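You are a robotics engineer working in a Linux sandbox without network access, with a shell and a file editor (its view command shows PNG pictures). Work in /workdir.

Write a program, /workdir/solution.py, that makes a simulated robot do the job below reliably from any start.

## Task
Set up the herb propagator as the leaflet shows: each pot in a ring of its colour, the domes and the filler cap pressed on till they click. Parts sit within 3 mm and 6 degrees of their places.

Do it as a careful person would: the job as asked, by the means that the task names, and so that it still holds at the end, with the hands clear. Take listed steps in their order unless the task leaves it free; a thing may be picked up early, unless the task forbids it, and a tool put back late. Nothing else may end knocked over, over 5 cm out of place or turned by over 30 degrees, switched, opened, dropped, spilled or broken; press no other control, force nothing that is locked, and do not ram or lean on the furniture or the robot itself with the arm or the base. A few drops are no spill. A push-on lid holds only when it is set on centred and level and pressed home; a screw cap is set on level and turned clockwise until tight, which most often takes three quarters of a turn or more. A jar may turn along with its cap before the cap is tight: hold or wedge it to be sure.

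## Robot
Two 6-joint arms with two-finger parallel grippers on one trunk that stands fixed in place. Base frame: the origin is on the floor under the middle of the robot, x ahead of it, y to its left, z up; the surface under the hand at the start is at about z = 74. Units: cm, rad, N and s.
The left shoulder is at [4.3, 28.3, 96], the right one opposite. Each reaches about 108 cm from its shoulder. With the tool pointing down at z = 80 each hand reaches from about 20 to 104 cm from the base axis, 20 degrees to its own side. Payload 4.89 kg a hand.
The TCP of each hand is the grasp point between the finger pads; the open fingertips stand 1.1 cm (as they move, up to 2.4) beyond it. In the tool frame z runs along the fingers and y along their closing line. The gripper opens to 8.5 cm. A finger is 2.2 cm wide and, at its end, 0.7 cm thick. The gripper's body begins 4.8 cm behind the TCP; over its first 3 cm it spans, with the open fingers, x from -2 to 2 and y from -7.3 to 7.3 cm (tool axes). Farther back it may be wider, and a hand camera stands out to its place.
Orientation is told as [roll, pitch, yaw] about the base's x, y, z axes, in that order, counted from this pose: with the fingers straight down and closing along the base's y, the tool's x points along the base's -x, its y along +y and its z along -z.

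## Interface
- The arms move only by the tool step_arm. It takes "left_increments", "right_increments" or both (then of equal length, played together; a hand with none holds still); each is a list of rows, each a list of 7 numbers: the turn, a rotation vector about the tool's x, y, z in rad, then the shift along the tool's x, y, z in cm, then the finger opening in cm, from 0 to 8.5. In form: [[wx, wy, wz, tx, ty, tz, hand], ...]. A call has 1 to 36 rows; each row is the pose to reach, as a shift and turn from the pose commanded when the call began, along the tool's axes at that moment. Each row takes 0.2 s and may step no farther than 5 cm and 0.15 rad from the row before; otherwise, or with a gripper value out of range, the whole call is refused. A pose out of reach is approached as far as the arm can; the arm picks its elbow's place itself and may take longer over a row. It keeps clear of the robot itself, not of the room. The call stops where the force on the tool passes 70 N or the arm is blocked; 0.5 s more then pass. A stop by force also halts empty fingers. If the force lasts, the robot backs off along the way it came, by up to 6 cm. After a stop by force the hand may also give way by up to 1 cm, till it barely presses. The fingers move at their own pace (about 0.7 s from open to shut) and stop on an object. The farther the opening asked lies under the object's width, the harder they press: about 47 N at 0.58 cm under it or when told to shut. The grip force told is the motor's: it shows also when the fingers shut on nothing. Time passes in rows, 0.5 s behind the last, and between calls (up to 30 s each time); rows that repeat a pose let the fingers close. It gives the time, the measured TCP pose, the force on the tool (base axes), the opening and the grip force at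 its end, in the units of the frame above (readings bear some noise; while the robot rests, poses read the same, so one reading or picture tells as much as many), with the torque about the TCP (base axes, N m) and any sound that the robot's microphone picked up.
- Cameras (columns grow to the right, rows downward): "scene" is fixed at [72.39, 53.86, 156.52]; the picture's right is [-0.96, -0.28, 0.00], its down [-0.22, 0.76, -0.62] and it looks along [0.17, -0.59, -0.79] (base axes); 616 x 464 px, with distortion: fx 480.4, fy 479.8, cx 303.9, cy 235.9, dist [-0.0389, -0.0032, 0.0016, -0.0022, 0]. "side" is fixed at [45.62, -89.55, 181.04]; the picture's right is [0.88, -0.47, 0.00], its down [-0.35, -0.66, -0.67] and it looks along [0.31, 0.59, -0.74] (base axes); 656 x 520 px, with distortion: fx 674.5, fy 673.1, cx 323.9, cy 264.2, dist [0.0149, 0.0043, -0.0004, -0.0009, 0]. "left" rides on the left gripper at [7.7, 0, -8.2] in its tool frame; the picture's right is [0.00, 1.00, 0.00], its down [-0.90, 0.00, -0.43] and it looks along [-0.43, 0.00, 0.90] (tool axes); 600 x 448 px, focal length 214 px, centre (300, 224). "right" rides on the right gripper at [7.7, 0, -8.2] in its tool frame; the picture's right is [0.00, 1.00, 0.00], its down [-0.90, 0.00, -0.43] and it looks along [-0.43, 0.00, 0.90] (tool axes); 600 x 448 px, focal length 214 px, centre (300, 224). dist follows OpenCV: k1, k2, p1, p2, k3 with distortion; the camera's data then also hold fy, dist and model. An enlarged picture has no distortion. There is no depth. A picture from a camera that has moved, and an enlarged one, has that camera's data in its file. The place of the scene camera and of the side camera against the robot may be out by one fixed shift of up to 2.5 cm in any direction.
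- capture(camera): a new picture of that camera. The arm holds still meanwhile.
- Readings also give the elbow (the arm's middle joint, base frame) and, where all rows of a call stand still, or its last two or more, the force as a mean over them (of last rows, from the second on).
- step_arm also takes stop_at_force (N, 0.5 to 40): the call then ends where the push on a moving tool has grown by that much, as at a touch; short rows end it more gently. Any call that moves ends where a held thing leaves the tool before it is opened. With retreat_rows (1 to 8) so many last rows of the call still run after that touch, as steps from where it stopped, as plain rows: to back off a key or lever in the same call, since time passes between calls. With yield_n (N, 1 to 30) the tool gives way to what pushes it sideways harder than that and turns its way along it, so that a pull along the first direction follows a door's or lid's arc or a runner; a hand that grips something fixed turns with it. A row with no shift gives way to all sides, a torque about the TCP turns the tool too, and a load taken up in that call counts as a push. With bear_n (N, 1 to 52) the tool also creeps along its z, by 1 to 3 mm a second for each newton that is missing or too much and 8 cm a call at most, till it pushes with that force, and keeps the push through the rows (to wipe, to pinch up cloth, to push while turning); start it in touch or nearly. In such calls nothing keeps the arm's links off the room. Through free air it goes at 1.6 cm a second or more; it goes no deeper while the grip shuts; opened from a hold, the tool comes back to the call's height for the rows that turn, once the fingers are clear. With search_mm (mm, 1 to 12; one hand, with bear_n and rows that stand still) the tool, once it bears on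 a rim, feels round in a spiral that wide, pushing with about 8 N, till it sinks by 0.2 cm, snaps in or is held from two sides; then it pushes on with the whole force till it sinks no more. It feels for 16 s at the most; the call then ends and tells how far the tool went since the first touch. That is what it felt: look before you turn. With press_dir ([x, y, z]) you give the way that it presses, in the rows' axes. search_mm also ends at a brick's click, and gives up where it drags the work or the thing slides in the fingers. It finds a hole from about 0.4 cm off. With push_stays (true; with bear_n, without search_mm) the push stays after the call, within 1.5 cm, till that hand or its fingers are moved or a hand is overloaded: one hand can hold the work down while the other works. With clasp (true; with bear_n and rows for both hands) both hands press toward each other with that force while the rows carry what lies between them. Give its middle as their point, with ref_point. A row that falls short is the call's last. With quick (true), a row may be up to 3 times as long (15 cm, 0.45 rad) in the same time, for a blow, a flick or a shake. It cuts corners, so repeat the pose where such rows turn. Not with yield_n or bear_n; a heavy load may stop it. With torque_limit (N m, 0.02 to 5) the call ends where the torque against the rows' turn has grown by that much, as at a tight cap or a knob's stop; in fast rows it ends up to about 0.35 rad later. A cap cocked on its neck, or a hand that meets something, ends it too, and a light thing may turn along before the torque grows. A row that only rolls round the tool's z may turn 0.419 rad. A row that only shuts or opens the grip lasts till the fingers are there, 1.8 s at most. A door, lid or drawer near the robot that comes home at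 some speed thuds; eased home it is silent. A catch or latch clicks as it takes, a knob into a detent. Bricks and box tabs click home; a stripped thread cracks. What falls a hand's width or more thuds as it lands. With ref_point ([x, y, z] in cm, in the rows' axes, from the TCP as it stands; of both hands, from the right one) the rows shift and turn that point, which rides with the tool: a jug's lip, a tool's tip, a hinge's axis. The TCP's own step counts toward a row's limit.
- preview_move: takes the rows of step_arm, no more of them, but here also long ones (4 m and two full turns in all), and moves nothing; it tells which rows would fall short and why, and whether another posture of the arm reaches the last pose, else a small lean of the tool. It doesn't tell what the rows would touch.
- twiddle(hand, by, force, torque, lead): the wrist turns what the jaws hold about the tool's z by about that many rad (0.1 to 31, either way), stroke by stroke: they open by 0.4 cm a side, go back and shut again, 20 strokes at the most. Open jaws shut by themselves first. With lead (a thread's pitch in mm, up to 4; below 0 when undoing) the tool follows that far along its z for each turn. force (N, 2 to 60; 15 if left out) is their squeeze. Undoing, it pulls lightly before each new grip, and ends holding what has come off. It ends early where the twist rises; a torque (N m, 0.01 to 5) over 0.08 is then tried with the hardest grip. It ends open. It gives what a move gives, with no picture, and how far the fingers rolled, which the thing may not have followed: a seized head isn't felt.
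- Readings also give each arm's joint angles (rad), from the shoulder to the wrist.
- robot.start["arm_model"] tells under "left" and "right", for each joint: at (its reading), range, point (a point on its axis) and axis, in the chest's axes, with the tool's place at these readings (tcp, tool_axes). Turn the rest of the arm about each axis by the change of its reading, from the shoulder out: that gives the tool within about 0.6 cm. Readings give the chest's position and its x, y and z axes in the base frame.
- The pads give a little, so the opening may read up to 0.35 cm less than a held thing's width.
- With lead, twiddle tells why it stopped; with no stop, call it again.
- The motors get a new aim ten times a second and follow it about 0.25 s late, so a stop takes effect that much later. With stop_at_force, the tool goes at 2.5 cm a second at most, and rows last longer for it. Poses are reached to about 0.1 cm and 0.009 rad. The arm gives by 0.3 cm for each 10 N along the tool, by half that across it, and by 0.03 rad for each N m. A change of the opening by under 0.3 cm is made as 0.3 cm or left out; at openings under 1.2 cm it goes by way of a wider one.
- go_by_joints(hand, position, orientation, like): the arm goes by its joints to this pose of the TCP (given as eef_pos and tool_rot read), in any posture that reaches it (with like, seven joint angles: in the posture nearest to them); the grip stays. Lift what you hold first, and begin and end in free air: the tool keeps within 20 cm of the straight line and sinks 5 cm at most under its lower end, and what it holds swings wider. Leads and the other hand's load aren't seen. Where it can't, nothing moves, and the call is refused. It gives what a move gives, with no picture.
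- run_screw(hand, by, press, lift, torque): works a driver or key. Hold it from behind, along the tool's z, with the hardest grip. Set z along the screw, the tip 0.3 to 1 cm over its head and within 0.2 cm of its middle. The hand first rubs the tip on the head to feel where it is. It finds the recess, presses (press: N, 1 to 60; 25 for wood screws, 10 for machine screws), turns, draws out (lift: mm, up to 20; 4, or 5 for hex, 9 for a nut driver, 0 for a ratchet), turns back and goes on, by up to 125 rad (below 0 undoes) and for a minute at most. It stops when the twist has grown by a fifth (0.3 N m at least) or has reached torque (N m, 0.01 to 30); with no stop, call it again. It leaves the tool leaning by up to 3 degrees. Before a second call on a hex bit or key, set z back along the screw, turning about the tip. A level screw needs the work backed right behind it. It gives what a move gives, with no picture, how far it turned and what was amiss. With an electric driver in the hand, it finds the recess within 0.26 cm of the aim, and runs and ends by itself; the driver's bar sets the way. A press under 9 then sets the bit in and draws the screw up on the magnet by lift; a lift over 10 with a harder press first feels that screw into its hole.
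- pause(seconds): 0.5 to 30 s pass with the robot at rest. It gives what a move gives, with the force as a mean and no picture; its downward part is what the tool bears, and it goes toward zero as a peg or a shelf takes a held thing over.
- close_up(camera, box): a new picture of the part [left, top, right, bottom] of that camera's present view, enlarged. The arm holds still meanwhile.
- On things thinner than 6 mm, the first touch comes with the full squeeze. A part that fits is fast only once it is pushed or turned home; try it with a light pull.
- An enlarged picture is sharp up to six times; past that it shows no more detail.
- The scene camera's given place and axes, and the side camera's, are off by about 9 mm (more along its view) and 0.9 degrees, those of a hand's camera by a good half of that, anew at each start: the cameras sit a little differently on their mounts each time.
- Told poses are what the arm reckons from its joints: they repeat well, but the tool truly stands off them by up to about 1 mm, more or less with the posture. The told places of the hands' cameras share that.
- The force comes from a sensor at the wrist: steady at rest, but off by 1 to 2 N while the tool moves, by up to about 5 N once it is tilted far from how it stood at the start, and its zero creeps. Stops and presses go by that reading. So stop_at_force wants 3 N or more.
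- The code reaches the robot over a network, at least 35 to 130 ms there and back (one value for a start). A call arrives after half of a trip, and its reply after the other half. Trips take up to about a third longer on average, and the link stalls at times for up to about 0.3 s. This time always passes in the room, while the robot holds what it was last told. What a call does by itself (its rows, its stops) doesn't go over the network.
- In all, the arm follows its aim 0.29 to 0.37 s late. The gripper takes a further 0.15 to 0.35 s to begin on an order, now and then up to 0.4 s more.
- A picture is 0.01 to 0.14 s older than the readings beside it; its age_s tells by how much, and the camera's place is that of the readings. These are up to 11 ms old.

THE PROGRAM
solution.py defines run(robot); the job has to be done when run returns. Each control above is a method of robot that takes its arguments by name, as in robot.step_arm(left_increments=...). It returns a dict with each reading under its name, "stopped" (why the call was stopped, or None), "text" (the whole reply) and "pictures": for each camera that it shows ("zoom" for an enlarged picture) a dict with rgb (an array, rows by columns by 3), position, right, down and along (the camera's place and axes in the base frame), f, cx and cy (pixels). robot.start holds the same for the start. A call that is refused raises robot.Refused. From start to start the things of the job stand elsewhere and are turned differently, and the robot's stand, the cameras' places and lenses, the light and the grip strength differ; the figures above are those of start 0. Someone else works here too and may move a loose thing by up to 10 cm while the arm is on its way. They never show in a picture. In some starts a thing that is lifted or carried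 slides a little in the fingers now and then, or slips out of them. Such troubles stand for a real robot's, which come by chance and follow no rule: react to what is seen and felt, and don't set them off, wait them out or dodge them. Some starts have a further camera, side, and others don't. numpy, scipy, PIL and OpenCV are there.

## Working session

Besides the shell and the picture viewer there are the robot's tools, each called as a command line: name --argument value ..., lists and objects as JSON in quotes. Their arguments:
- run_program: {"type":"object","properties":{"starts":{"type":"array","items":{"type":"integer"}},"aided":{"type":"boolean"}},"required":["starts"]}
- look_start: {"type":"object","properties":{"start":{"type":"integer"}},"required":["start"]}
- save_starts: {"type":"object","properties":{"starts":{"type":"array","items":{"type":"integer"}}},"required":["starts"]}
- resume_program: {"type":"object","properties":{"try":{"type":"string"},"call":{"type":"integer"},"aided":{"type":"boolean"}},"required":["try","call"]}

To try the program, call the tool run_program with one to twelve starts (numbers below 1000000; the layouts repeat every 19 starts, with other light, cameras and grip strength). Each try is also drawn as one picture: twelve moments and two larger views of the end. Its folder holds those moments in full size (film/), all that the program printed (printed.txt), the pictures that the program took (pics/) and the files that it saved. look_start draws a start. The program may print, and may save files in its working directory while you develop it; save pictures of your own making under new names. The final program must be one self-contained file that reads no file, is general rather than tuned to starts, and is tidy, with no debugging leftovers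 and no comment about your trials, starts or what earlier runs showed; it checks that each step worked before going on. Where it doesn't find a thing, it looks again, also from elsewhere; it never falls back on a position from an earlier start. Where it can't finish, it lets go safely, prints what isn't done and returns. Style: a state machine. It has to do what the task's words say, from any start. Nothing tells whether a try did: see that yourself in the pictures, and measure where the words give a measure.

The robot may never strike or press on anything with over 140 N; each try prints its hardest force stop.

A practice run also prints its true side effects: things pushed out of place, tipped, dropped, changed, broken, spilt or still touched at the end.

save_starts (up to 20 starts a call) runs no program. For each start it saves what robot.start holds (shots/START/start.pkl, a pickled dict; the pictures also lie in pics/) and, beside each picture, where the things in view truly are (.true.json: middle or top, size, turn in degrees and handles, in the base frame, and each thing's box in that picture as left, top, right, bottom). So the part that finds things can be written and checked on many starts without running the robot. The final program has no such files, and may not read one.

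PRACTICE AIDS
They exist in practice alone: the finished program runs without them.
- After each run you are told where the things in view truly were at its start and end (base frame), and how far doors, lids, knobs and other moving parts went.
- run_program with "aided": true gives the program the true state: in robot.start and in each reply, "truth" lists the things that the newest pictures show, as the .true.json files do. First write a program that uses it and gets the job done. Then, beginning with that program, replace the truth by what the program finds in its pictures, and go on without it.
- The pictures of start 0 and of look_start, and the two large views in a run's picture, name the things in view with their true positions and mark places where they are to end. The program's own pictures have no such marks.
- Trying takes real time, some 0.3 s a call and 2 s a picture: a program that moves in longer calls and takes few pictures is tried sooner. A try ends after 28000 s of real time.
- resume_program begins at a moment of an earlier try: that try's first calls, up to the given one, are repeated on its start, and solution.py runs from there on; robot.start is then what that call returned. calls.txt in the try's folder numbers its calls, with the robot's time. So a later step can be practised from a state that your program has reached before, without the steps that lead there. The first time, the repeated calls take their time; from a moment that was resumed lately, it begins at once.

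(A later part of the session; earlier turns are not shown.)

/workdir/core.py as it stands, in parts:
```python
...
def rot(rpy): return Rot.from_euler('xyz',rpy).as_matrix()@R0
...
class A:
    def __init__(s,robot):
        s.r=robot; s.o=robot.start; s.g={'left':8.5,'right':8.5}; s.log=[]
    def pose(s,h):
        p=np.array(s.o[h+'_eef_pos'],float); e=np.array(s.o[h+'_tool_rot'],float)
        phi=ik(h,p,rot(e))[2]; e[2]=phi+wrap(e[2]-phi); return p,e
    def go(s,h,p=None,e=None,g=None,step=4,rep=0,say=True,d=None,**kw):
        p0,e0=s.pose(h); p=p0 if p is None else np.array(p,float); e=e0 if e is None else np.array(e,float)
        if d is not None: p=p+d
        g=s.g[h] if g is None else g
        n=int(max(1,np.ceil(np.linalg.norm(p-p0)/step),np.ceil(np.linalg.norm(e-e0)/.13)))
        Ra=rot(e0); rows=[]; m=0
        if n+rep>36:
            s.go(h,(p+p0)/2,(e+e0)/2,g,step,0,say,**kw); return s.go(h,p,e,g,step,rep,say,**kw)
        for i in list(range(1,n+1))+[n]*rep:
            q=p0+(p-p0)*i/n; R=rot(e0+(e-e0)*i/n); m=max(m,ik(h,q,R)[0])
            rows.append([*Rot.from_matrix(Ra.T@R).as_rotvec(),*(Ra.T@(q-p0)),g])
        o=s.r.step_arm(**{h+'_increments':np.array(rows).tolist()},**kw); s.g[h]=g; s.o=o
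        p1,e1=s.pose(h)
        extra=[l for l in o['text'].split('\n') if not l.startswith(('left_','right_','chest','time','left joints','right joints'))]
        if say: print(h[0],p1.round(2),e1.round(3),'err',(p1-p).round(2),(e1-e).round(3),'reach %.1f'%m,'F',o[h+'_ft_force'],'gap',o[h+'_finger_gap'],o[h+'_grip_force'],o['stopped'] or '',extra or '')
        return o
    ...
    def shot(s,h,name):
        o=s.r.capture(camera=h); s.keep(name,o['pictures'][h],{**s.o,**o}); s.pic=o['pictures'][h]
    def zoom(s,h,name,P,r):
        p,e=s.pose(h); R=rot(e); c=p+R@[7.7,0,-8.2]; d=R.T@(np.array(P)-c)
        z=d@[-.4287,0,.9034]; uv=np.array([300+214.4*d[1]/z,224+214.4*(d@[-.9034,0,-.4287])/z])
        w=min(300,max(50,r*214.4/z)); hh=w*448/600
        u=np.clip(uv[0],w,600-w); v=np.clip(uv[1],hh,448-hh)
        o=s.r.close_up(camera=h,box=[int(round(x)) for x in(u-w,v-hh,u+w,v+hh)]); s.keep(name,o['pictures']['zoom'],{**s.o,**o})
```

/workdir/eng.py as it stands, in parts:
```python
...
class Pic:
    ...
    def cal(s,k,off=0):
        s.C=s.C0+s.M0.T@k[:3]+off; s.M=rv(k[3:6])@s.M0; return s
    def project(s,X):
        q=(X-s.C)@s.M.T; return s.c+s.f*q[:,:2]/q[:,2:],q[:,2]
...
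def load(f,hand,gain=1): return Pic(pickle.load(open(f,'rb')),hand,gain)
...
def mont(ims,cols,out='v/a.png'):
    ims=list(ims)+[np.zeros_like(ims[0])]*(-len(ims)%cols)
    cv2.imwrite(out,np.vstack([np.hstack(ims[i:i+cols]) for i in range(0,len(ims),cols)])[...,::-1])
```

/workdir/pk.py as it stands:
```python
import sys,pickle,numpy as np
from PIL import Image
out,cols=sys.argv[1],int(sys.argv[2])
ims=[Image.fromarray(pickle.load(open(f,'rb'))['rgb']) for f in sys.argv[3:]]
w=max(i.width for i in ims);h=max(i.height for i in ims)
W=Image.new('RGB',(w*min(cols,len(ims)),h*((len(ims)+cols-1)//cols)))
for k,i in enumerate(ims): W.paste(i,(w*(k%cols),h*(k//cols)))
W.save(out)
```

View /workdir/v/a.png

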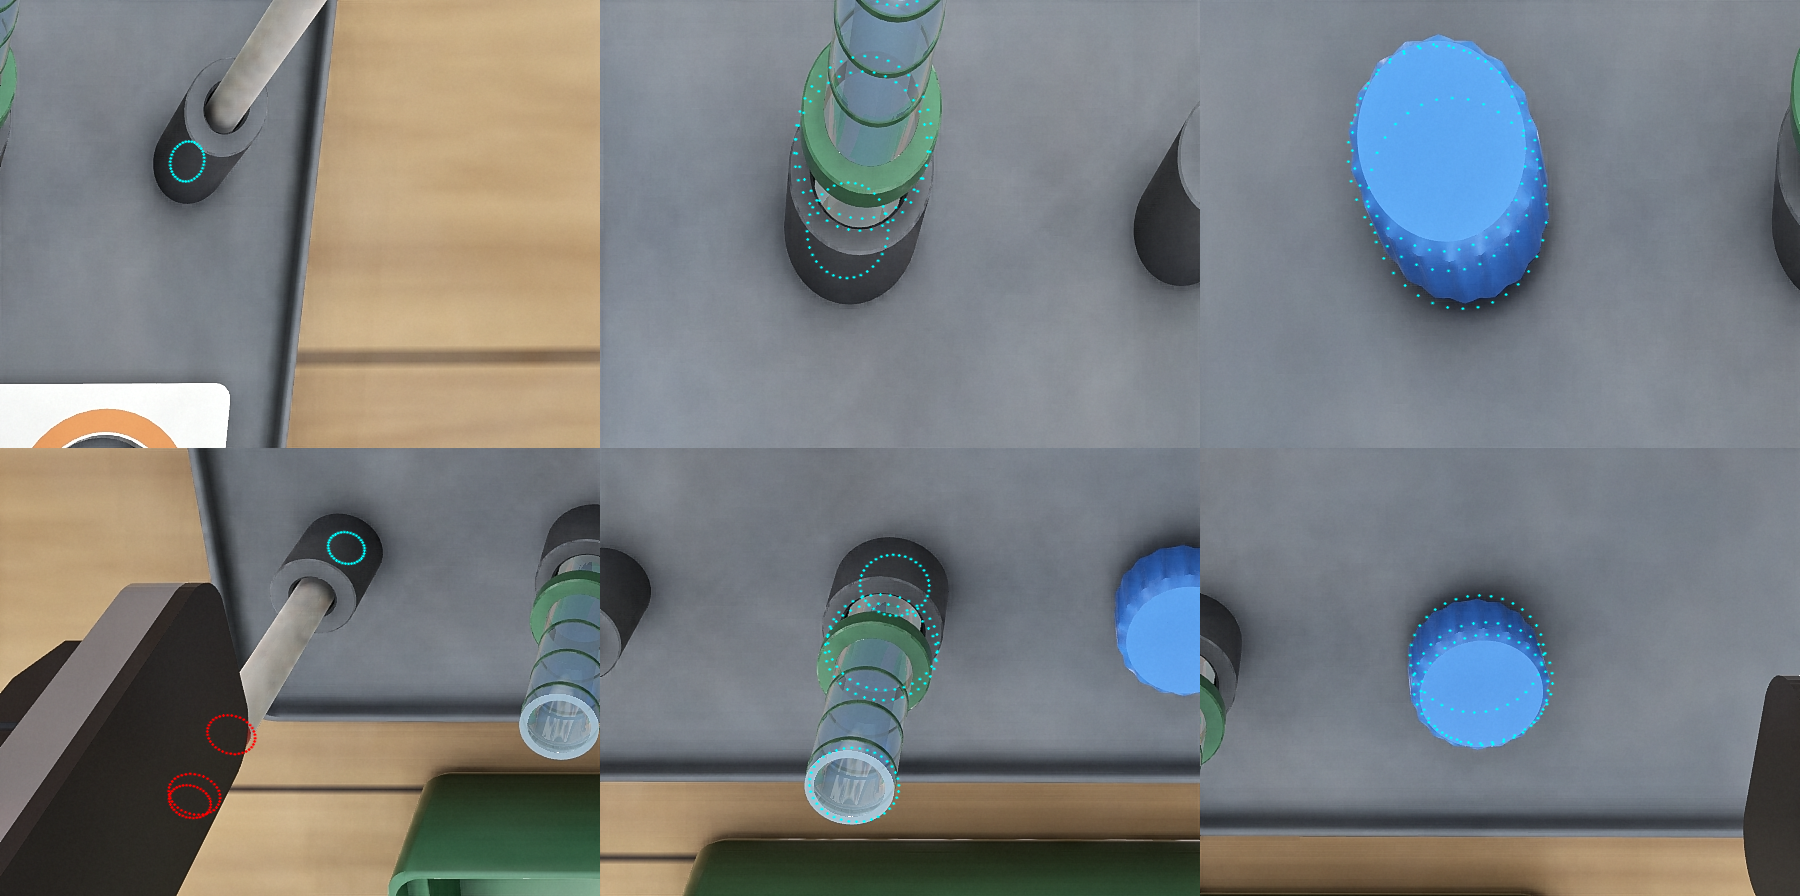

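View /workdir/v/b.png

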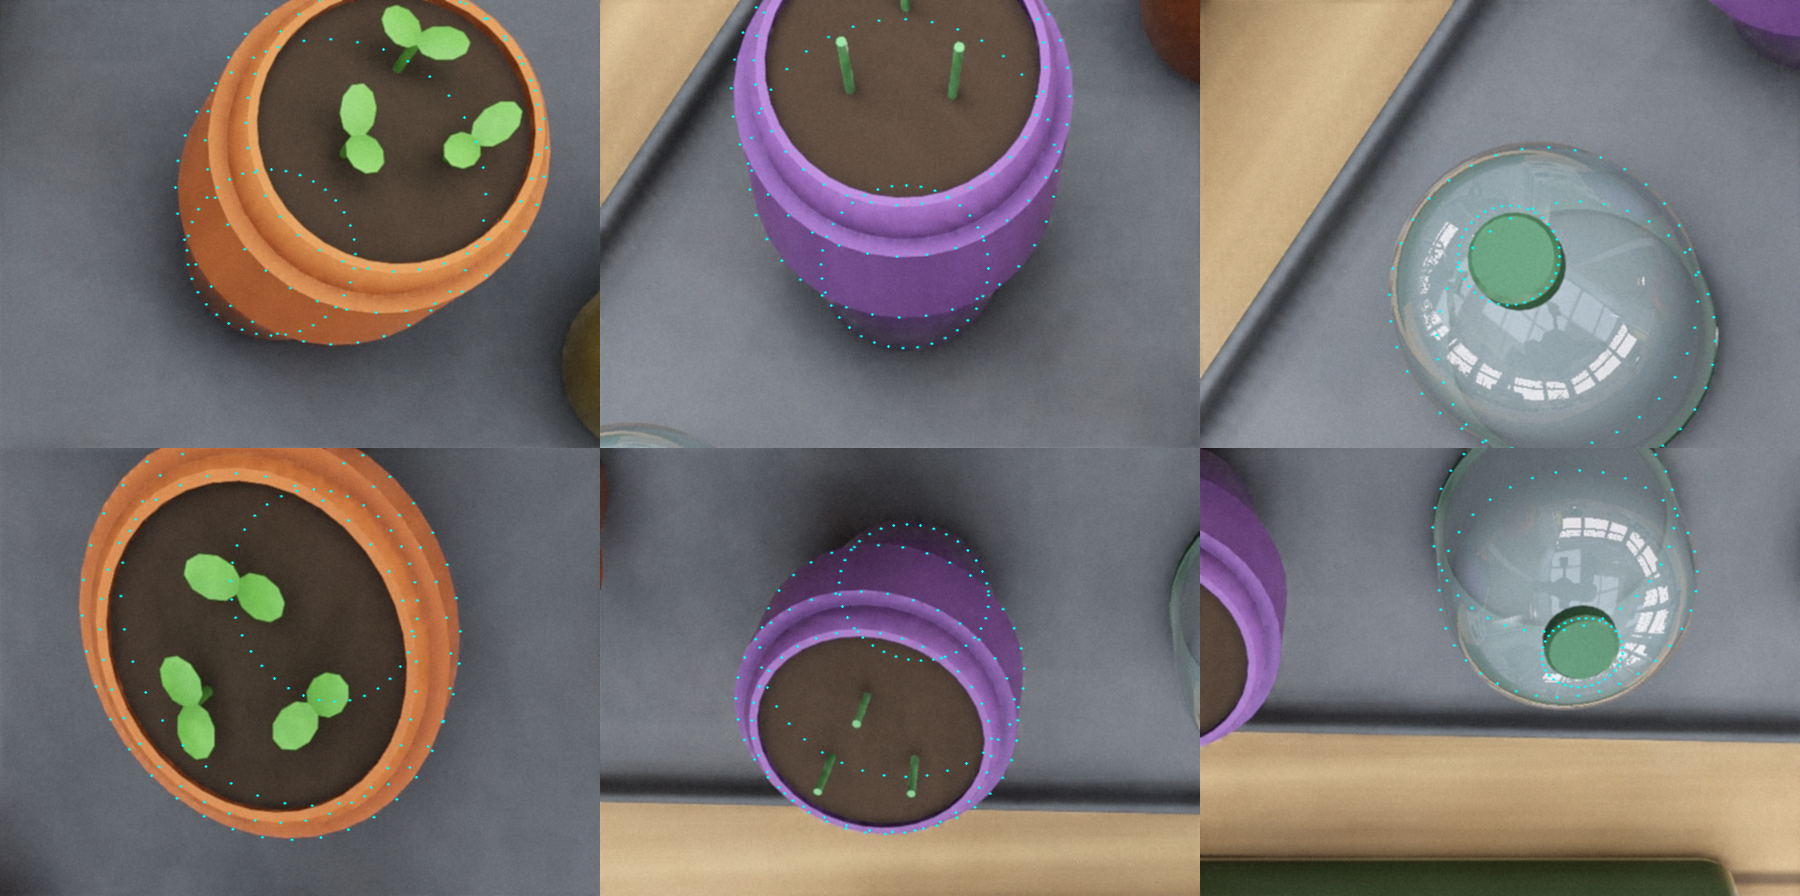

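```bash
cd /workdir; grep -o "stopped in.*" runs/004_start8/printed.txt | head -2; python3 - <<'E'
s=open('core.py').read()
s=s.replace("s.log=[]","s.cmd={h:s.pose(h) for h in s.g}")
s=s.replace("p0,e0=s.pose(h); p=p0","p0,e0=s.cmd[h]; p=p0")
s=s.replace("        p1,e1=s.pose(h)\n","        p1,e1=s.pose(h); s.cmd[h]=(p1,e1) if (o['stopped'] or 'out of reach' in o['text'] or 'bear_n' in kw) else (p,e)\n")
s=s.replace("o['stopped'] or '',extra or '')","extra or '')")
open('core.py','w').write(s)
E
cat core.py > solution.py; cat >> solution.py <<'E'
PARK={'left':([55,48,105],[0,0,0]),'right':([55,-48,105],[0,0,0])}
UP=np.array([0,0,1.])
def tr(a,*names):
    T=a.r.capture(camera='scene')['truth']
    print('TRUTH',[(t['name'],t['centre'],t['yaw'],t['tilt'],t['foot_top_z']) for t in T if any(n in t['name'] for n in names)])
def at(G,e,k): return np.array(G)-k*rot(e)[:,2]
def pick(a,h,G,e,k,wide,g,name):
    p=at(G,e,k); a.go(h,[p[0],p[1],93],e,wide,say=False); a.go(h,p+5*UP,e,say=False); a.shot(h,name+'_pre'); a.zoom(h,name+'_prez',G,5)
    a.go(h,p,e,stop_at_force=8,say=False); a.go(h,p,e,g); a.go(h,[p[0],p[1],93],e); a.shot(h,name+'_held'); a.zoom(h,name+'_heldz',np.array(G)+(93-p[2])*UP,5)
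def show(a,h,k,dz,r,name):
    o='left' if h=='right' else 'right'; s=1 if o=='left' else -1
    e=a.cmd[h][1].copy(); e[2]=s*2.8 if abs(e[2])>1.6 and False else e[2]
    G=np.array([64,0,95.]); a.go(h,at(G,e,k),e,say=False)
    eo=[0,-1.0,-s*1.3]; R=rot(eo); T=G+dz*UP; p=T-22*(R@[-.4287,0,.9034]-.15*R@[-.9034,0,-.4287])-R@[7.7,0,-8.2]
    a.go(o,p,eo,8.5); a.zoom(o,name+'_side',T,r); a.go(o,*PARK[o],say=False)
def place(a,h,G,e,k,name,gap=2.):
    p=at(G,e,k); a.go(h,[p[0],p[1],94],e,say=False); a.go(h,p+gap*UP,e); a.shot(h,name+'_hov'); a.zoom(h,name+'_hovz',G,5)
    a.go(h,p-UP,e,stop_at_force=5,step=.3); a.zoom(h,name+'_inz',G,5)
def run(robot):
    a=A(robot); t=time.time()
    for h in PARK: a.go(h,*PARK[h],say=False)
    print('--deck'); e=[0,.3,-1.7]; pick(a,'left',[89.5,32.5,76.4],e,1.4,4,0,'deck')
    e=[0,.3,-1.7-np.pi/2]; place(a,'left',[85,-4,79.3],e,1.4,'deck'); a.go('left',g=4); a.go('left',d=10*UP,say=False); a.shot('left','deck_done'); tr(a,'deck','trough')
    print('--cap'); e=[0,.35,-3.0]; pick(a,'left',[90,19.3,76.1],e,1.8,5,0,'cap'); show(a,'left',1.8,-.5,3,'cap')
    e=[0,.35,-3.3]; place(a,'left',[81.4,-14.8,78.6],e,1.8,'cap')
    for i in range(8): a.go('left',d=-.2*UP)
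    a.go('left',g=5); a.go('left',d=10*UP,say=False); tr(a,'cap','deck'); a.go('left',*PARK['left'],say=False)
    print('--pot'); e=[0,.45,-2.7]; pick(a,'right',[90.4,-26.9,78.6],e,1.4,6.2,4.55,'pot'); show(a,'right',1.4,-1,5,'pot')
    e=[0,.45,-2.4]; place(a,'right',[88.6,-7.8,79.],e,1.4,'pot',4); a.go('right',g=6); a.go('right',d=6*UP,say=False); a.zoom('right','pot_done',[88.6,-7.8,80],5); tr(a,'purple')
    print('--dome'); e=[0,.45,-2.7]; pick(a,'right',[82.8,-26.7,76.4],e,1.0,6.2,4.5,'dome'); show(a,'right',1.,0,5,'dome')
    e=[0,.45,-2.4]; place(a,'right',[88.6,-7.8,81.6],e,1.,'dome',2.5)
    for i in range(7): a.go('right',d=-.2*UP)
    a.go('right',g=6); a.go('right',d=8*UP,say=False); a.zoom('right','dome_done',[88.6,-7.8,82],5); tr(a,'dome'); a.go('right',*PARK['right'],say=False)
    print('--tube'); e=[0,.5,-2.9]; pick(a,'left',[83,19.3,80.8],e,1.0,4,0,'tube'); show(a,'left',1,-2.6,6.5,'tube')
    e=[0,.5,-3.3]; place(a,'left',[88.6,-14.8,81.3],e,1.,'tube',4); a.go('left',g=4); a.go('left',d=8*UP,say=False); tr(a,'tube')
    print('--float'); e=[0,.5,-2.9]; pick(a,'left',[76,19.3,83.2],e,1.0,3,0,'float'); show(a,'left',1,-3.8,8,'float')
    e=[0,.5,-3.3]; p=at([88.6,-14.8,92.5],e,1.); a.go('left',p+3*UP,e); a.go('left',p,e); a.shot('left','float_hov'); a.zoom('left','float_hovz',[88.6,-14.8,85],5)
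    a.go('left',p-10*UP,e,stop_at_force=5,step=.5); a.go('left',g=3); a.go('left',d=8*UP,say=False); tr(a,'float','tube')
    a.go('left',*PARK['left'],say=False)
    print(time.time()-t)
E
```

```text
stopped in row 7 (left hand): the force on the tool changed by as much as was asked; the commanded pose now lies on the row's line, as far along as the tool got ["stopped in row 7 (left hand): the force on the tool changed by as much as was asked; the commanded pose now lies on the row's line, as far along as the tool got"]
```

run_program --starts '[8]' --aided true

```text
start 8: the program ran to its end; ended at 199 s after 150 calls; force stops 0; side effects: none; picture: runs/005_start8/film.png
truly, at the start (base frame, cm): propagator trough middle [85.0, -3.0, 76.1], turned -90.0 degrees; gauge tube middle [83.0, 19.3, 78.2], turned -90.0 degrees; red-tipped float middle [76.0, 19.3, 79.3], turned -90.0 degrees; pot deck middle [88.5, 32.5, 75.8], turned 0.0 degrees; orange basil pot middle [97.5, -29.3, 77.1], turned 133.0 degrees; orange basil pot middle [90.2, -35.5, 77.1], turned -91.0 degrees; yellow parsley pot middle [91.8, -42.2, 77.1], turned -99.0 degrees; yellow parsley pot middle [110.2, -30.8, 76.7], turned -82.0 degrees; purple chive pot middle [100.9, -46.9, 77.1], turned 89.0 degrees; purple chive pot middle [90.4, -26.9, 77.1], turned -91.0 degrees; clear dome middle [82.8, -26.7, 76.8], turned -91.0 degrees; clear dome middle [82.6, -35.3, 76.8], turned -91.0 degrees; blue filler cap middle [90.0, 19.3, 75.6], turned -90.0 degrees; clear dome middle [82.4, -43.9, 76.8], turned -91.0 degrees; clear dome middle [75.2, -26.5, 76.8], turned -91.0 degrees; clear dome middle [75.0, -35.1, 76.8], turned -91.0 degrees
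truly, at the end (base frame, cm): propagator trough middle [84.9, -3.1, 76.1], turned -89.0 degrees; gauge tube middle [88.6, -14.8, 78.4], turned -113.0 degrees; red-tipped float middle [88.6, -14.8, 79.3], turned -111.0 degrees; pot deck middle [85.0, -3.1, 78.8], turned -90.0 degrees; orange basil pot middle [97.5, -29.3, 77.1], turned 133.0 degrees; orange basil pot middle [90.2, -35.5, 77.1], turned -91.0 degrees; yellow parsley pot middle [91.8, -42.2, 77.1], turned -99.0 degrees; yellow parsley pot middle [110.2, -30.8, 76.7], turned -82.0 degrees; purple chive pot middle [100.9, -46.9, 77.1], turned 89.0 degrees; purple chive pot middle [88.7, -7.8, 77.5], turned -74.0 degrees; clear dome middle [88.6, -7.8, 82.1], turned -77.0 degrees; clear dome middle [82.6, -35.3, 76.8], turned -91.0 degrees; blue filler cap middle [81.4, -14.9, 78.2], turned -107.0 degrees; clear dome middle [82.4, -43.9, 76.8], turned -91.0 degrees; clear dome middle [75.2, -26.5, 76.8], turned -91.0 degrees; clear dome middle [75.0, -35.1, 76.8], turned -91.0 degrees
5.2, -26.5, 76.8], -91.0, 0, [74.4, 79.2]), ('clear dome', [75.0, -35.1, 76.8], -91.0, 0, [74.4, 79.2])]
--tube
l [82.41 19.14 81.79] [-2.000e-03  4.960e-01 -2.901e+00] err [-0.12 -0.05  0.11] [-0.002 -0.004 -0.001] reach 59.9 F [0.8, 0.7, 1.0] gap 1.64 40.6 
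l [82.45 19.12 93.11] [-0.004  0.494 -2.901] err [-0.08 -0.07  0.11] [-0.004 -0.006 -0.001] reach 61.4 F [0.2, 0.4, 0.1] gap 1.64 40.4 
r [ 61.22 -10.   100.63] [ 0.007 -0.993  1.295] err [-0.01 -0.04  0.11] [ 0.007  0.007 -0.005] reach 48.1 F [2.6, 1.2, 1.1] gap 8.51 0.1 
l [ 88.   -14.8   86.46] [ 0.007  0.501 -3.297] err [-0.13 -0.08  0.28] [0.007 0.001 0.003] reach 80.3 F [0.2, 1.1, 0.5] gap 1.64 40.9 
l [ 88.   -14.81  82.02] [ 0.005  0.499 -3.297] err [-0.13 -0.09  0.84] [ 0.005 -0.001  0.003] reach 79.8 F [0.2, 1.6, 1.0] gap 1.64 41.1 ["stopped in row 17 (left hand): the force on the tool changed by as much as was asked; the commanded pose now lies on the row's line, as far along as the tool got"]
l [ 88.   -14.81  82.02] [ 0.005  0.499 -3.297] err [0. 0. 0.] [0. 0. 0.] reach 79.6 F [0.2, 1.4, 0.1] gap 4.03 0.1 
TRUTH [('gauge tube', [88.6, -14.9, 78.4], -113.0, 0, [74.6, 82.2])]
--float
l [75.55 19.15 84.14] [ 2.000e-03  4.990e-01 -2.901e+00] err [ 0.02 -0.04  0.06] [ 0.002 -0.001 -0.001] reach 53.5 F [-0.4, 1.1, 0.4] gap 0.95 40.7 
l [75.54 19.15 93.05] [ 2.000e-03  4.970e-01 -2.901e+00] err [ 0.01 -0.04  0.05] [ 0.002 -0.003 -0.001] reach 55.0 F [0.0, 0.8, 0.3] gap 0.95 40.4 
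r [61.25 -9.98 99.49] [ 0.005 -0.998  1.298] err [ 0.02 -0.02  0.17] [ 0.005  0.002 -0.002] reach 48.1 F [2.7, 0.0, 0.1] gap 8.51 0.0 
l [ 88.06 -14.79  96.34] [-0.005  0.503 -3.304] err [-0.07 -0.07 -0.04] [-0.005  0.003 -0.004] reach 81.4 F [0.2, 0.8, 0.0] gap 0.95 40.7 
l [ 88.11 -14.75  93.43] [-3.000e-03  5.040e-01 -3.305e+00] err [-0.02 -0.03  0.05] [-0.003  0.004 -0.005] reach 80.8 F [0.1, 1.7, 0.5] gap 0.95 41.1 
l [ 88.09 -14.76  84.86] [-3.000e-03  5.030e-01 -3.305e+00] err [-0.04 -0.04  1.48] [-0.003  0.003 -0.005] reach 80.7 F [-0.7, 1.1, 3.1] gap 0.95 41.0 ["stopped in row 19 (left hand): the force on the tool changed by as much as was asked; the commanded pose now lies on the row's line, as far along as the tool got"]
l [ 88.08 -14.76  84.86] [-3.000e-03  5.030e-01 -3.305e+00] err [-0.01  0.    0.  ] [0. 0. 0.] reach 79.7 F [0.0, 0.5, 0.5] gap 3.04 0.2 
TRUTH [('gauge tube', [88.6, -14.8, 78.4], -113.0, 0, [74.6, 82.2]), ('red-tipped float', [88.6, -14.8, 79.3], -111.0, 0, [74.4, 84.3])]
333.4091691970825
```

```bash
cd /workdir; sed -e 's/the force on the tool changed by as much as was asked//' runs/005_start8/printed.txt | cut -c1-330
```

```text
--deck
l [89.46 32.04 77.73] [-0.004  0.3   -1.698] err [ 0.01 -0.05 -0.01] [-0.004  0.     0.002] reach 73.3 F [0.1, -0.1, 0.6] gap 1.96 40.7 
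l [89.48 32.09 92.99] [-0.002  0.3   -1.698] err [ 0.03  0.   -0.01] [-0.002  0.     0.002] reach 75.8 F [-0.2, 0.6, -1.1] gap 1.96 40.6 
l [84.55 -3.94 82.68] [ 0.004  0.3   -3.271] err [-0.04  0.01  0.04] [ 0.004  0.    -0.   ] reach 75.2 F [0.3, 0.7, -0.9] gap 1.96 40.8 
l [84.64 -3.98 80.72] [ 0.     0.302 -3.272] err [ 0.05 -0.03  1.08] [ 0.     0.002 -0.001] reach 74.1 F [0.1, 0.6, 0.0] gap 1.96 41.1 ["stopped in row 9 (left hand): ; the commanded pose now lies on the row's line, as far along as the tool got"]
l [84.64 -3.98 80.72] [ 0.     0.302 -3.272] err [0. 0. 0.] [0. 0. 0.] reach 74.0 F [0.4, 1.0, 0.4] gap 4.03 0.1 
TRUTH [('propagator trough', [85.0, -3.0, 76.1], -90.0, 0, [74.0, 78.2]), ('pot deck', [85.1, -3.0, 78.8], -90.0, 0, [77.4, 80.3])]
--cap
l [89.33 19.2  77.78] [ 3.000e-03  3.480e-01 -3.001e+00] err [-0.06 -0.01 -0.01] [ 0.003 -0.002 -0.001] reach 68.3 F [0.2, 0.8, 0.9] gap 3.17 41.4 
l [89.33 19.21 92.91] [ 3.000e-03  3.460e-01 -3.001e+00] err [-0.06 -0.   -0.09] [ 0.003 -0.004 -0.001] reach 70.3 F [0.2, 0.5, -0.1] gap 3.17 41.1 
r [ 61.22  -9.97 102.59] [-0.002 -1.     1.302] err [-0.01 -0.01 -0.03] [-0.002  0.     0.002] reach 48.2 F [2.7, 1.0, 0.3] gap 8.51 0.0 
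l [ 80.76 -14.71  82.33] [ 2.000e-03  3.490e-01 -3.299e+00] err [-0.03 -0.01  0.04] [ 0.002 -0.001  0.001] reach 77.3 F [0.5, 0.6, 0.0] gap 3.17 40.8 
l [ 80.77 -14.71  80.5 ] [ 2.000e-03  3.490e-01 -3.299e+00] err [-0.02 -0.01  1.21] [ 0.002 -0.001  0.001] reach 76.3 F [0.4, 0.7, 1.1] gap 3.17 41.1 ["stopped in row 8 (left hand): ; the commanded pose now lies on the row's line, as far along as the tool got"]
l [ 80.77 -14.71  80.49] [ 2.000e-03  3.510e-01 -3.298e+00] err [0.   0.   0.19] [0.    0.002 0.001] reach 76.2 F [0.1, 0.7, 3.5] gap 3.17 40.5 
l [ 80.78 -14.72  80.49] [ 2.000e-03  3.520e-01 -3.298e+00] err [ 0.01 -0.01  0.39] [0.    0.003 0.001] reach 76.2 F [-0.2, 1.1, 6.7] gap 3.17 40.8 
l [ 80.78 -14.74  80.48] [ 2.000e-03  3.520e-01 -3.298e+00] err [ 0.01 -0.03  0.58] [0.    0.003 0.001] reach 76.2 F [-1.4, 1.9, 10.0] gap 3.17 40.5 
l [ 80.78 -14.75  80.48] [ 2.000e-03  3.540e-01 -3.298e+00] err [ 0.01 -0.04  0.78] [0.    0.005 0.001] reach 76.2 F [-1.8, 2.7, 13.1] gap 3.17 41.1 
l [ 80.77 -14.73  80.47] [ 0.005  0.358 -3.298] err [ 0.   -0.02  0.97] [0.003 0.009 0.001] reach 76.2 F [-1.7, 1.7, 15.9] gap 3.17 40.4 
l [ 80.78 -14.75  80.46] [ 3.000e-03  3.580e-01 -3.298e+00] err [ 0.01 -0.04  1.16] [0.001 0.009 0.001] reach 76.1 F [-3.8, 4.1, 19.1] gap 3.17 40.6 
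l [ 80.74 -14.7   80.36] [ 3.000e-03  3.580e-01 -3.298e+00] err [-0.03  0.01  1.26] [0.001 0.009 0.001] reach 76.1 F [-3.2, 2.3, 20.4] gap 3.17 41.2 ['heard: snap']
l [ 80.74 -14.71  80.36] [ 3.000e-03  3.580e-01 -3.298e+00] err [-0.03  0.    1.46] [0.001 0.009 0.001] reach 76.1 F [-4.3, 4.9, 23.9] gap 3.17 41.1 
l [ 80.75 -14.68  80.39] [ 0.004  0.356 -3.299] err [-0.02  0.03  1.49] [0.002 0.007 0.   ] reach 76.1 F [0.8, 2.1, 1.3] gap 5.0 0.1 
TRUTH [('pot deck', [85.0, -3.3, 78.8], -90.0, 0, [77.4, 80.3]), ('blue filler cap', [81.4, -15.1, 78.2], -107.0, 0, [77.0, 79.4])]
--pot
r [ 89.8  -27.13  79.92] [ 1.000e-03  4.520e-01 -2.696e+00] err [-0.05  0.03  0.06] [0.001 0.002 0.004] reach 64.7 F [0.5, 0.8, 0.4] gap 4.75 18.0 
r [ 89.77 -27.13  93.04] [ 0.     0.45  -2.696] err [-0.08  0.03  0.04] [0.    0.    0.004] reach 66.3 F [1.1, 1.4, -1.1] gap 4.75 18.0 
l [ 61.16   9.84 102.13] [ 0.    -0.997 -1.297] err [-0.07 -0.12  0.01] [0.    0.003 0.003] reach 48.2 F [-0.6, 1.3, -0.7] gap 8.51 0.1 
r [88.26 -8.26 84.38] [ 0.     0.459 -2.398] err [ 0.11 -0.05  0.12] [0.    0.009 0.002] reach 69.8 F [0.9, 1.2, 0.1] gap 4.75 17.8 
r [88.22 -8.19 80.32] [ 0.     0.459 -2.398] err [0.07 0.02 1.06] [0.    0.009 0.002] reach 68.9 F [1.0, 0.2, 2.0] gap 4.75 17.0 ["stopped in row 17 (right hand): ; the commanded pose now lies on the row's line, as far along as the tool got"]
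r [88.22 -8.2  80.32] [ 0.     0.459 -2.398] err [ 0.   -0.01  0.  ] [0. 0. 0.] reach 68.6 F [1.7, 0.0, 0.9] gap 6.08 0.0 
TRUTH [('purple chive pot', [100.9, -46.9, 77.1], 89.0, 0, [74.4, 79.8]), ('purple chive pot', [88.6, -7.7, 77.5], -74.0, 0, [74.8, 80.2])]
--dome
r [ 82.35 -26.94  77.44] [-2.000e-03  4.450e-01 -2.702e+00] err [-0.06 -0.05  0.14] [-0.002 -0.005 -0.002] reach 57.2 F [1.1, 1.6, 1.2] gap 4.75 10.5 
r [ 82.43 -26.85  93.09] [-2.000e-03  4.450e-01 -2.702e+00] err [0.02 0.04 0.09] [-0.002 -0.005 -0.002] reach 59.1 F [0.8, 0.8, -0.7] gap 4.75 10.5 
l [ 61.03   9.94 103.31] [ 0.004 -1.    -1.304] err [-0.2  -0.02  0.19] [ 0.004  0.    -0.004] reach 48.2 F [-0.7, 1.5, -1.5] gap 8.51 0.0 
r [88.31 -8.09 85.05] [ 0.003  0.45  -2.394] err [0.03 0.   0.05] [0.003 0.    0.006] reach 70.0 F [1.1, 0.7, 0.8] gap 4.88 13.2 
r [88.36 -8.09 82.75] [ 0.004  0.45  -2.396] err [0.08 0.   1.25] [0.004 0.    0.004] reach 69.1 F [1.7, 1.0, 1.8] gap 4.91 15.2 ["stopped in row 11 (right hand): ; the commanded pose now lies on the row's line, as far along as the tool got"]
r [88.37 -8.08 82.74] [ 0.003  0.452 -2.395] err [0.01 0.01 0.19] [-0.001  0.002  0.001] reach 69.0 F [1.8, 1.3, 4.3] gap 4.91 15.0 
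r [88.38 -8.08 82.74] [ 0.003  0.454 -2.395] err [0.02 0.01 0.39] [-0.001  0.004  0.001] reach 69.0 F [0.7, 0.8, 7.6] gap 4.91 14.9 
r [88.38 -8.07 82.73] [ 0.003  0.454 -2.395] err [0.02 0.02 0.58] [-0.001  0.004  0.001] reach 69.0 F [-0.1, 0.8, 11.2] gap 4.91 14.7 
r [88.39 -8.07 82.71] [ 0.007  0.457 -2.393] err [0.03 0.02 0.76] [0.003 0.007 0.003] reach 69.0 F [-1.3, 0.6, 13.6] gap 4.91 15.2 
r [88.38 -8.1  82.61] [ 0.01   0.461 -2.391] err [ 0.02 -0.01  0.86] [0.006 0.011 0.005] reach 69.0 F [0.8, 1.0, 14.9] gap 4.88 15.5 
r [88.37 -8.11 82.45] [ 0.01   0.461 -2.391] err [ 0.01 -0.02  0.9 ] [0.006 0.011 0.005] reach 68.9 F [1.3, 1.3, 14.6] gap 4.88 15.3 
r [88.34 -8.11 81.9 ] [ 0.009  0.457 -2.393] err [-0.02 -0.02  0.55] [0.005 0.007 0.003] reach 68.9 F [0.7, 0.2, 10.5] gap 4.88 14.9 
r [88.32 -8.12 81.9 ] [ 0.009  0.457 -2.393] err [-0.04 -0.03  0.55] [0.005 0.007 0.003] reach 68.9 F [1.5, 0.7, 0.3] gap 6.05 0.0 
TRUTH [('clear dome', [88.7, -7.8, 82.1], -76.0, 0, [79.7, 84.5]), ('clear dome', [82.6, -35.3, 76.8], -91.0, 0, [74.4, 79.2]), ('clear dome', [82.4, -43.9, 76.8], -91.0, 0, [74.4, 79.2]), ('clear dome', [75.2, -26.5, 76.8], -91.0, 0, [74.4, 79.2]), ('clear dome', [75.0, -35.1, 76.8], -91.0, 0, [74.4, 79.2])]
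--tube
l [82.41 19.14 81.79] [-2.000e-03  4.960e-01 -2.901e+00] err [-0.12 -0.05  0.11] [-0.002 -0.004 -0.001] reach 59.9 F [0.8, 0.7, 1.0] gap 1.64 40.6 
l [82.45 19.12 93.11] [-0.004  0.494 -2.901] err [-0.08 -0.07  0.11] [-0.004 -0.006 -0.001] reach 61.4 F [0.2, 0.4, 0.1] gap 1.64 40.4 
r [ 61.22 -10.   100.63] [ 0.007 -0.993  1.295] err [-0.01 -0.04  0.11] [ 0.007  0.007 -0.005] reach 48.1 F [2.6, 1.2, 1.1] gap 8.51 0.1 
l [ 88.   -14.8   86.46] [ 0.007  0.501 -3.297] err [-0.13 -0.08  0.28] [0.007 0.001 0.003] reach 80.3 F [0.2, 1.1, 0.5] gap 1.64 40.9 
l [ 88.   -14.81  82.02] [ 0.005  0.499 -3.297] err [-0.13 -0.09  0.84] [ 0.005 -0.001  0.003] reach 79.8 F [0.2, 1.6, 1.0] gap 1.64 41.1 ["stopped in row 17 (left hand): ; the commanded pose now lies on the row's line, as far along as the tool got"]
l [ 88.   -14.81  82.02] [ 0.005  0.499 -3.297] err [0. 0. 0.] [0. 0. 0.] reach 79.6 F [0.2, 1.4, 0.1] gap 4.03 0.1 
TRUTH [('gauge tube', [88.6, -14.9, 78.4], -113.0, 0, [74.6, 82.2])]
--float
l [75.55 19.15 84.14] [ 2.000e-03  4.990e-01 -2.901e+00] err [ 0.02 -0.04  0.06] [ 0.002 -0.001 -0.001] reach 53.5 F [-0.4, 1.1, 0.4] gap 0.95 40.7 
l [75.54 19.15 93.05] [ 2.000e-03  4.970e-01 -2.901e+00] err [ 0.01 -0.04  0.05] [ 0.002 -0.003 -0.001] reach 55.0 F [0.0, 0.8, 0.3] gap 0.95 40.4 
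r [61.25 -9.98 99.49] [ 0.005 -0.998  1.298] err [ 0.02 -0.02  0.17] [ 0.005  0.002 -0.002] reach 48.1 F [2.7, 0.0, 0.1] gap 8.51 0.0 
l [ 88.06 -14.79  96.34] [-0.005  0.503 -3.304] err [-0.07 -0.07 -0.04] [-0.005  0.003 -0.004] reach 81.4 F [0.2, 0.8, 0.0] gap 0.95 40.7 
l [ 88.11 -14.75  93.43] [-3.000e-03  5.040e-01 -3.305e+00] err [-0.02 -0.03  0.05] [-0.003  0.004 -0.005] reach 80.8 F [0.1, 1.7, 0.5] gap 0.95 41.1 
l [ 88.09 -14.76  84.86] [-3.000e-03  5.030e-01 -3.305e+00] err [-0.04 -0.04  1.48] [-0.003  0.003 -0.005] reach 80.7 F [-0.7, 1.1, 3.1] gap 0.95 41.0 ["stopped in row 19 (left hand): ; the commanded pose now lies on the row's line, as far along as the tool got"]
l [ 88.08 -14.76  84.86] [-3.000e-03  5.030e-01 -3.305e+00] err [-0.01  0.    0.  ] [0. 0. 0.] reach 79.7 F [0.0, 0.5, 0.5] gap 3.04 0.2 
TRUTH [('gauge tube', [88.6, -14.8, 78.4], -113.0, 0, [74.6, 82.2]), ('red-tipped float', [88.6, -14.8, 79.3], -111.0, 0, [74.4, 84.3])]
333.4091691970825
```

```bash
cd /workdir
cat > g3.py <<'E'
from eng import *
D='runs/005_start8/'
k={'left':np.load('calL.npy')[:6],'right':np.load('calR.npy')[:6]}
ims=[]
for n,h,foot in (('cap','right',95-1.7),('pot','left',95-4.2),('dome','left',93),('tube','right',95-6.4),('float','right',95-8.8)):
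    p=load(D+n+'_side.pkl',h).cal(k[h])
    d=np.array([64,0,95.])-p.C; d[2]=0; d/=np.linalg.norm(d); u=np.array([d[1],-d[0],0])
    H={'cap':4,'pot':7,'dome':6,'tube':9,'float':11}[n]; s=440/(H+1)
    gx,gy=np.meshgrid((np.arange(360)-180)/s,H-np.arange(440)/s)
    X=np.array([64,0,foot])+gx.reshape(-1,1)*u+gy.reshape(-1,1)*[0,0,1]
    uv=p.project(X)[0].reshape(440,360,2).astype(np.float32)
    im=np.clip(cv2.remap(p.rgb,uv[...,0],uv[...,1],cv2.INTER_LINEAR)*255,0,255).astype(np.uint8)
    for z in range(0,H+1): cv2.line(im,(0,int((H-z)*s)),(360,int((H-z)*s)),(255,255,0) if z%5==0 else (0,200,200),1)
    for x in range(-3,4): cv2.line(im,(int(180+x*s),0),(int(180+x*s),440),(0,200,200),1)
    ims.append(im); print(n,p.C)
mont(ims,5)
E
python3 g3.py; cd runs/005_start8; python3 ../../pk.py ../../v/b.png 3 cap_hovz.pkl pot_hovz.pkl dome_hovz.pkl tube_hovz.pkl float_hovz.pkl dome_done.pkl
```

```text
cap [ 58.76448319 -19.5506916  100.42128993]
pot [ 58.7498785   20.21352502 100.12515341]
dome [ 58.64894455  20.28176646 101.24783258]
tube [ 58.76325474 -19.56077901  98.54254968]
float [ 58.8213762  -19.53949451  97.34991511]
```

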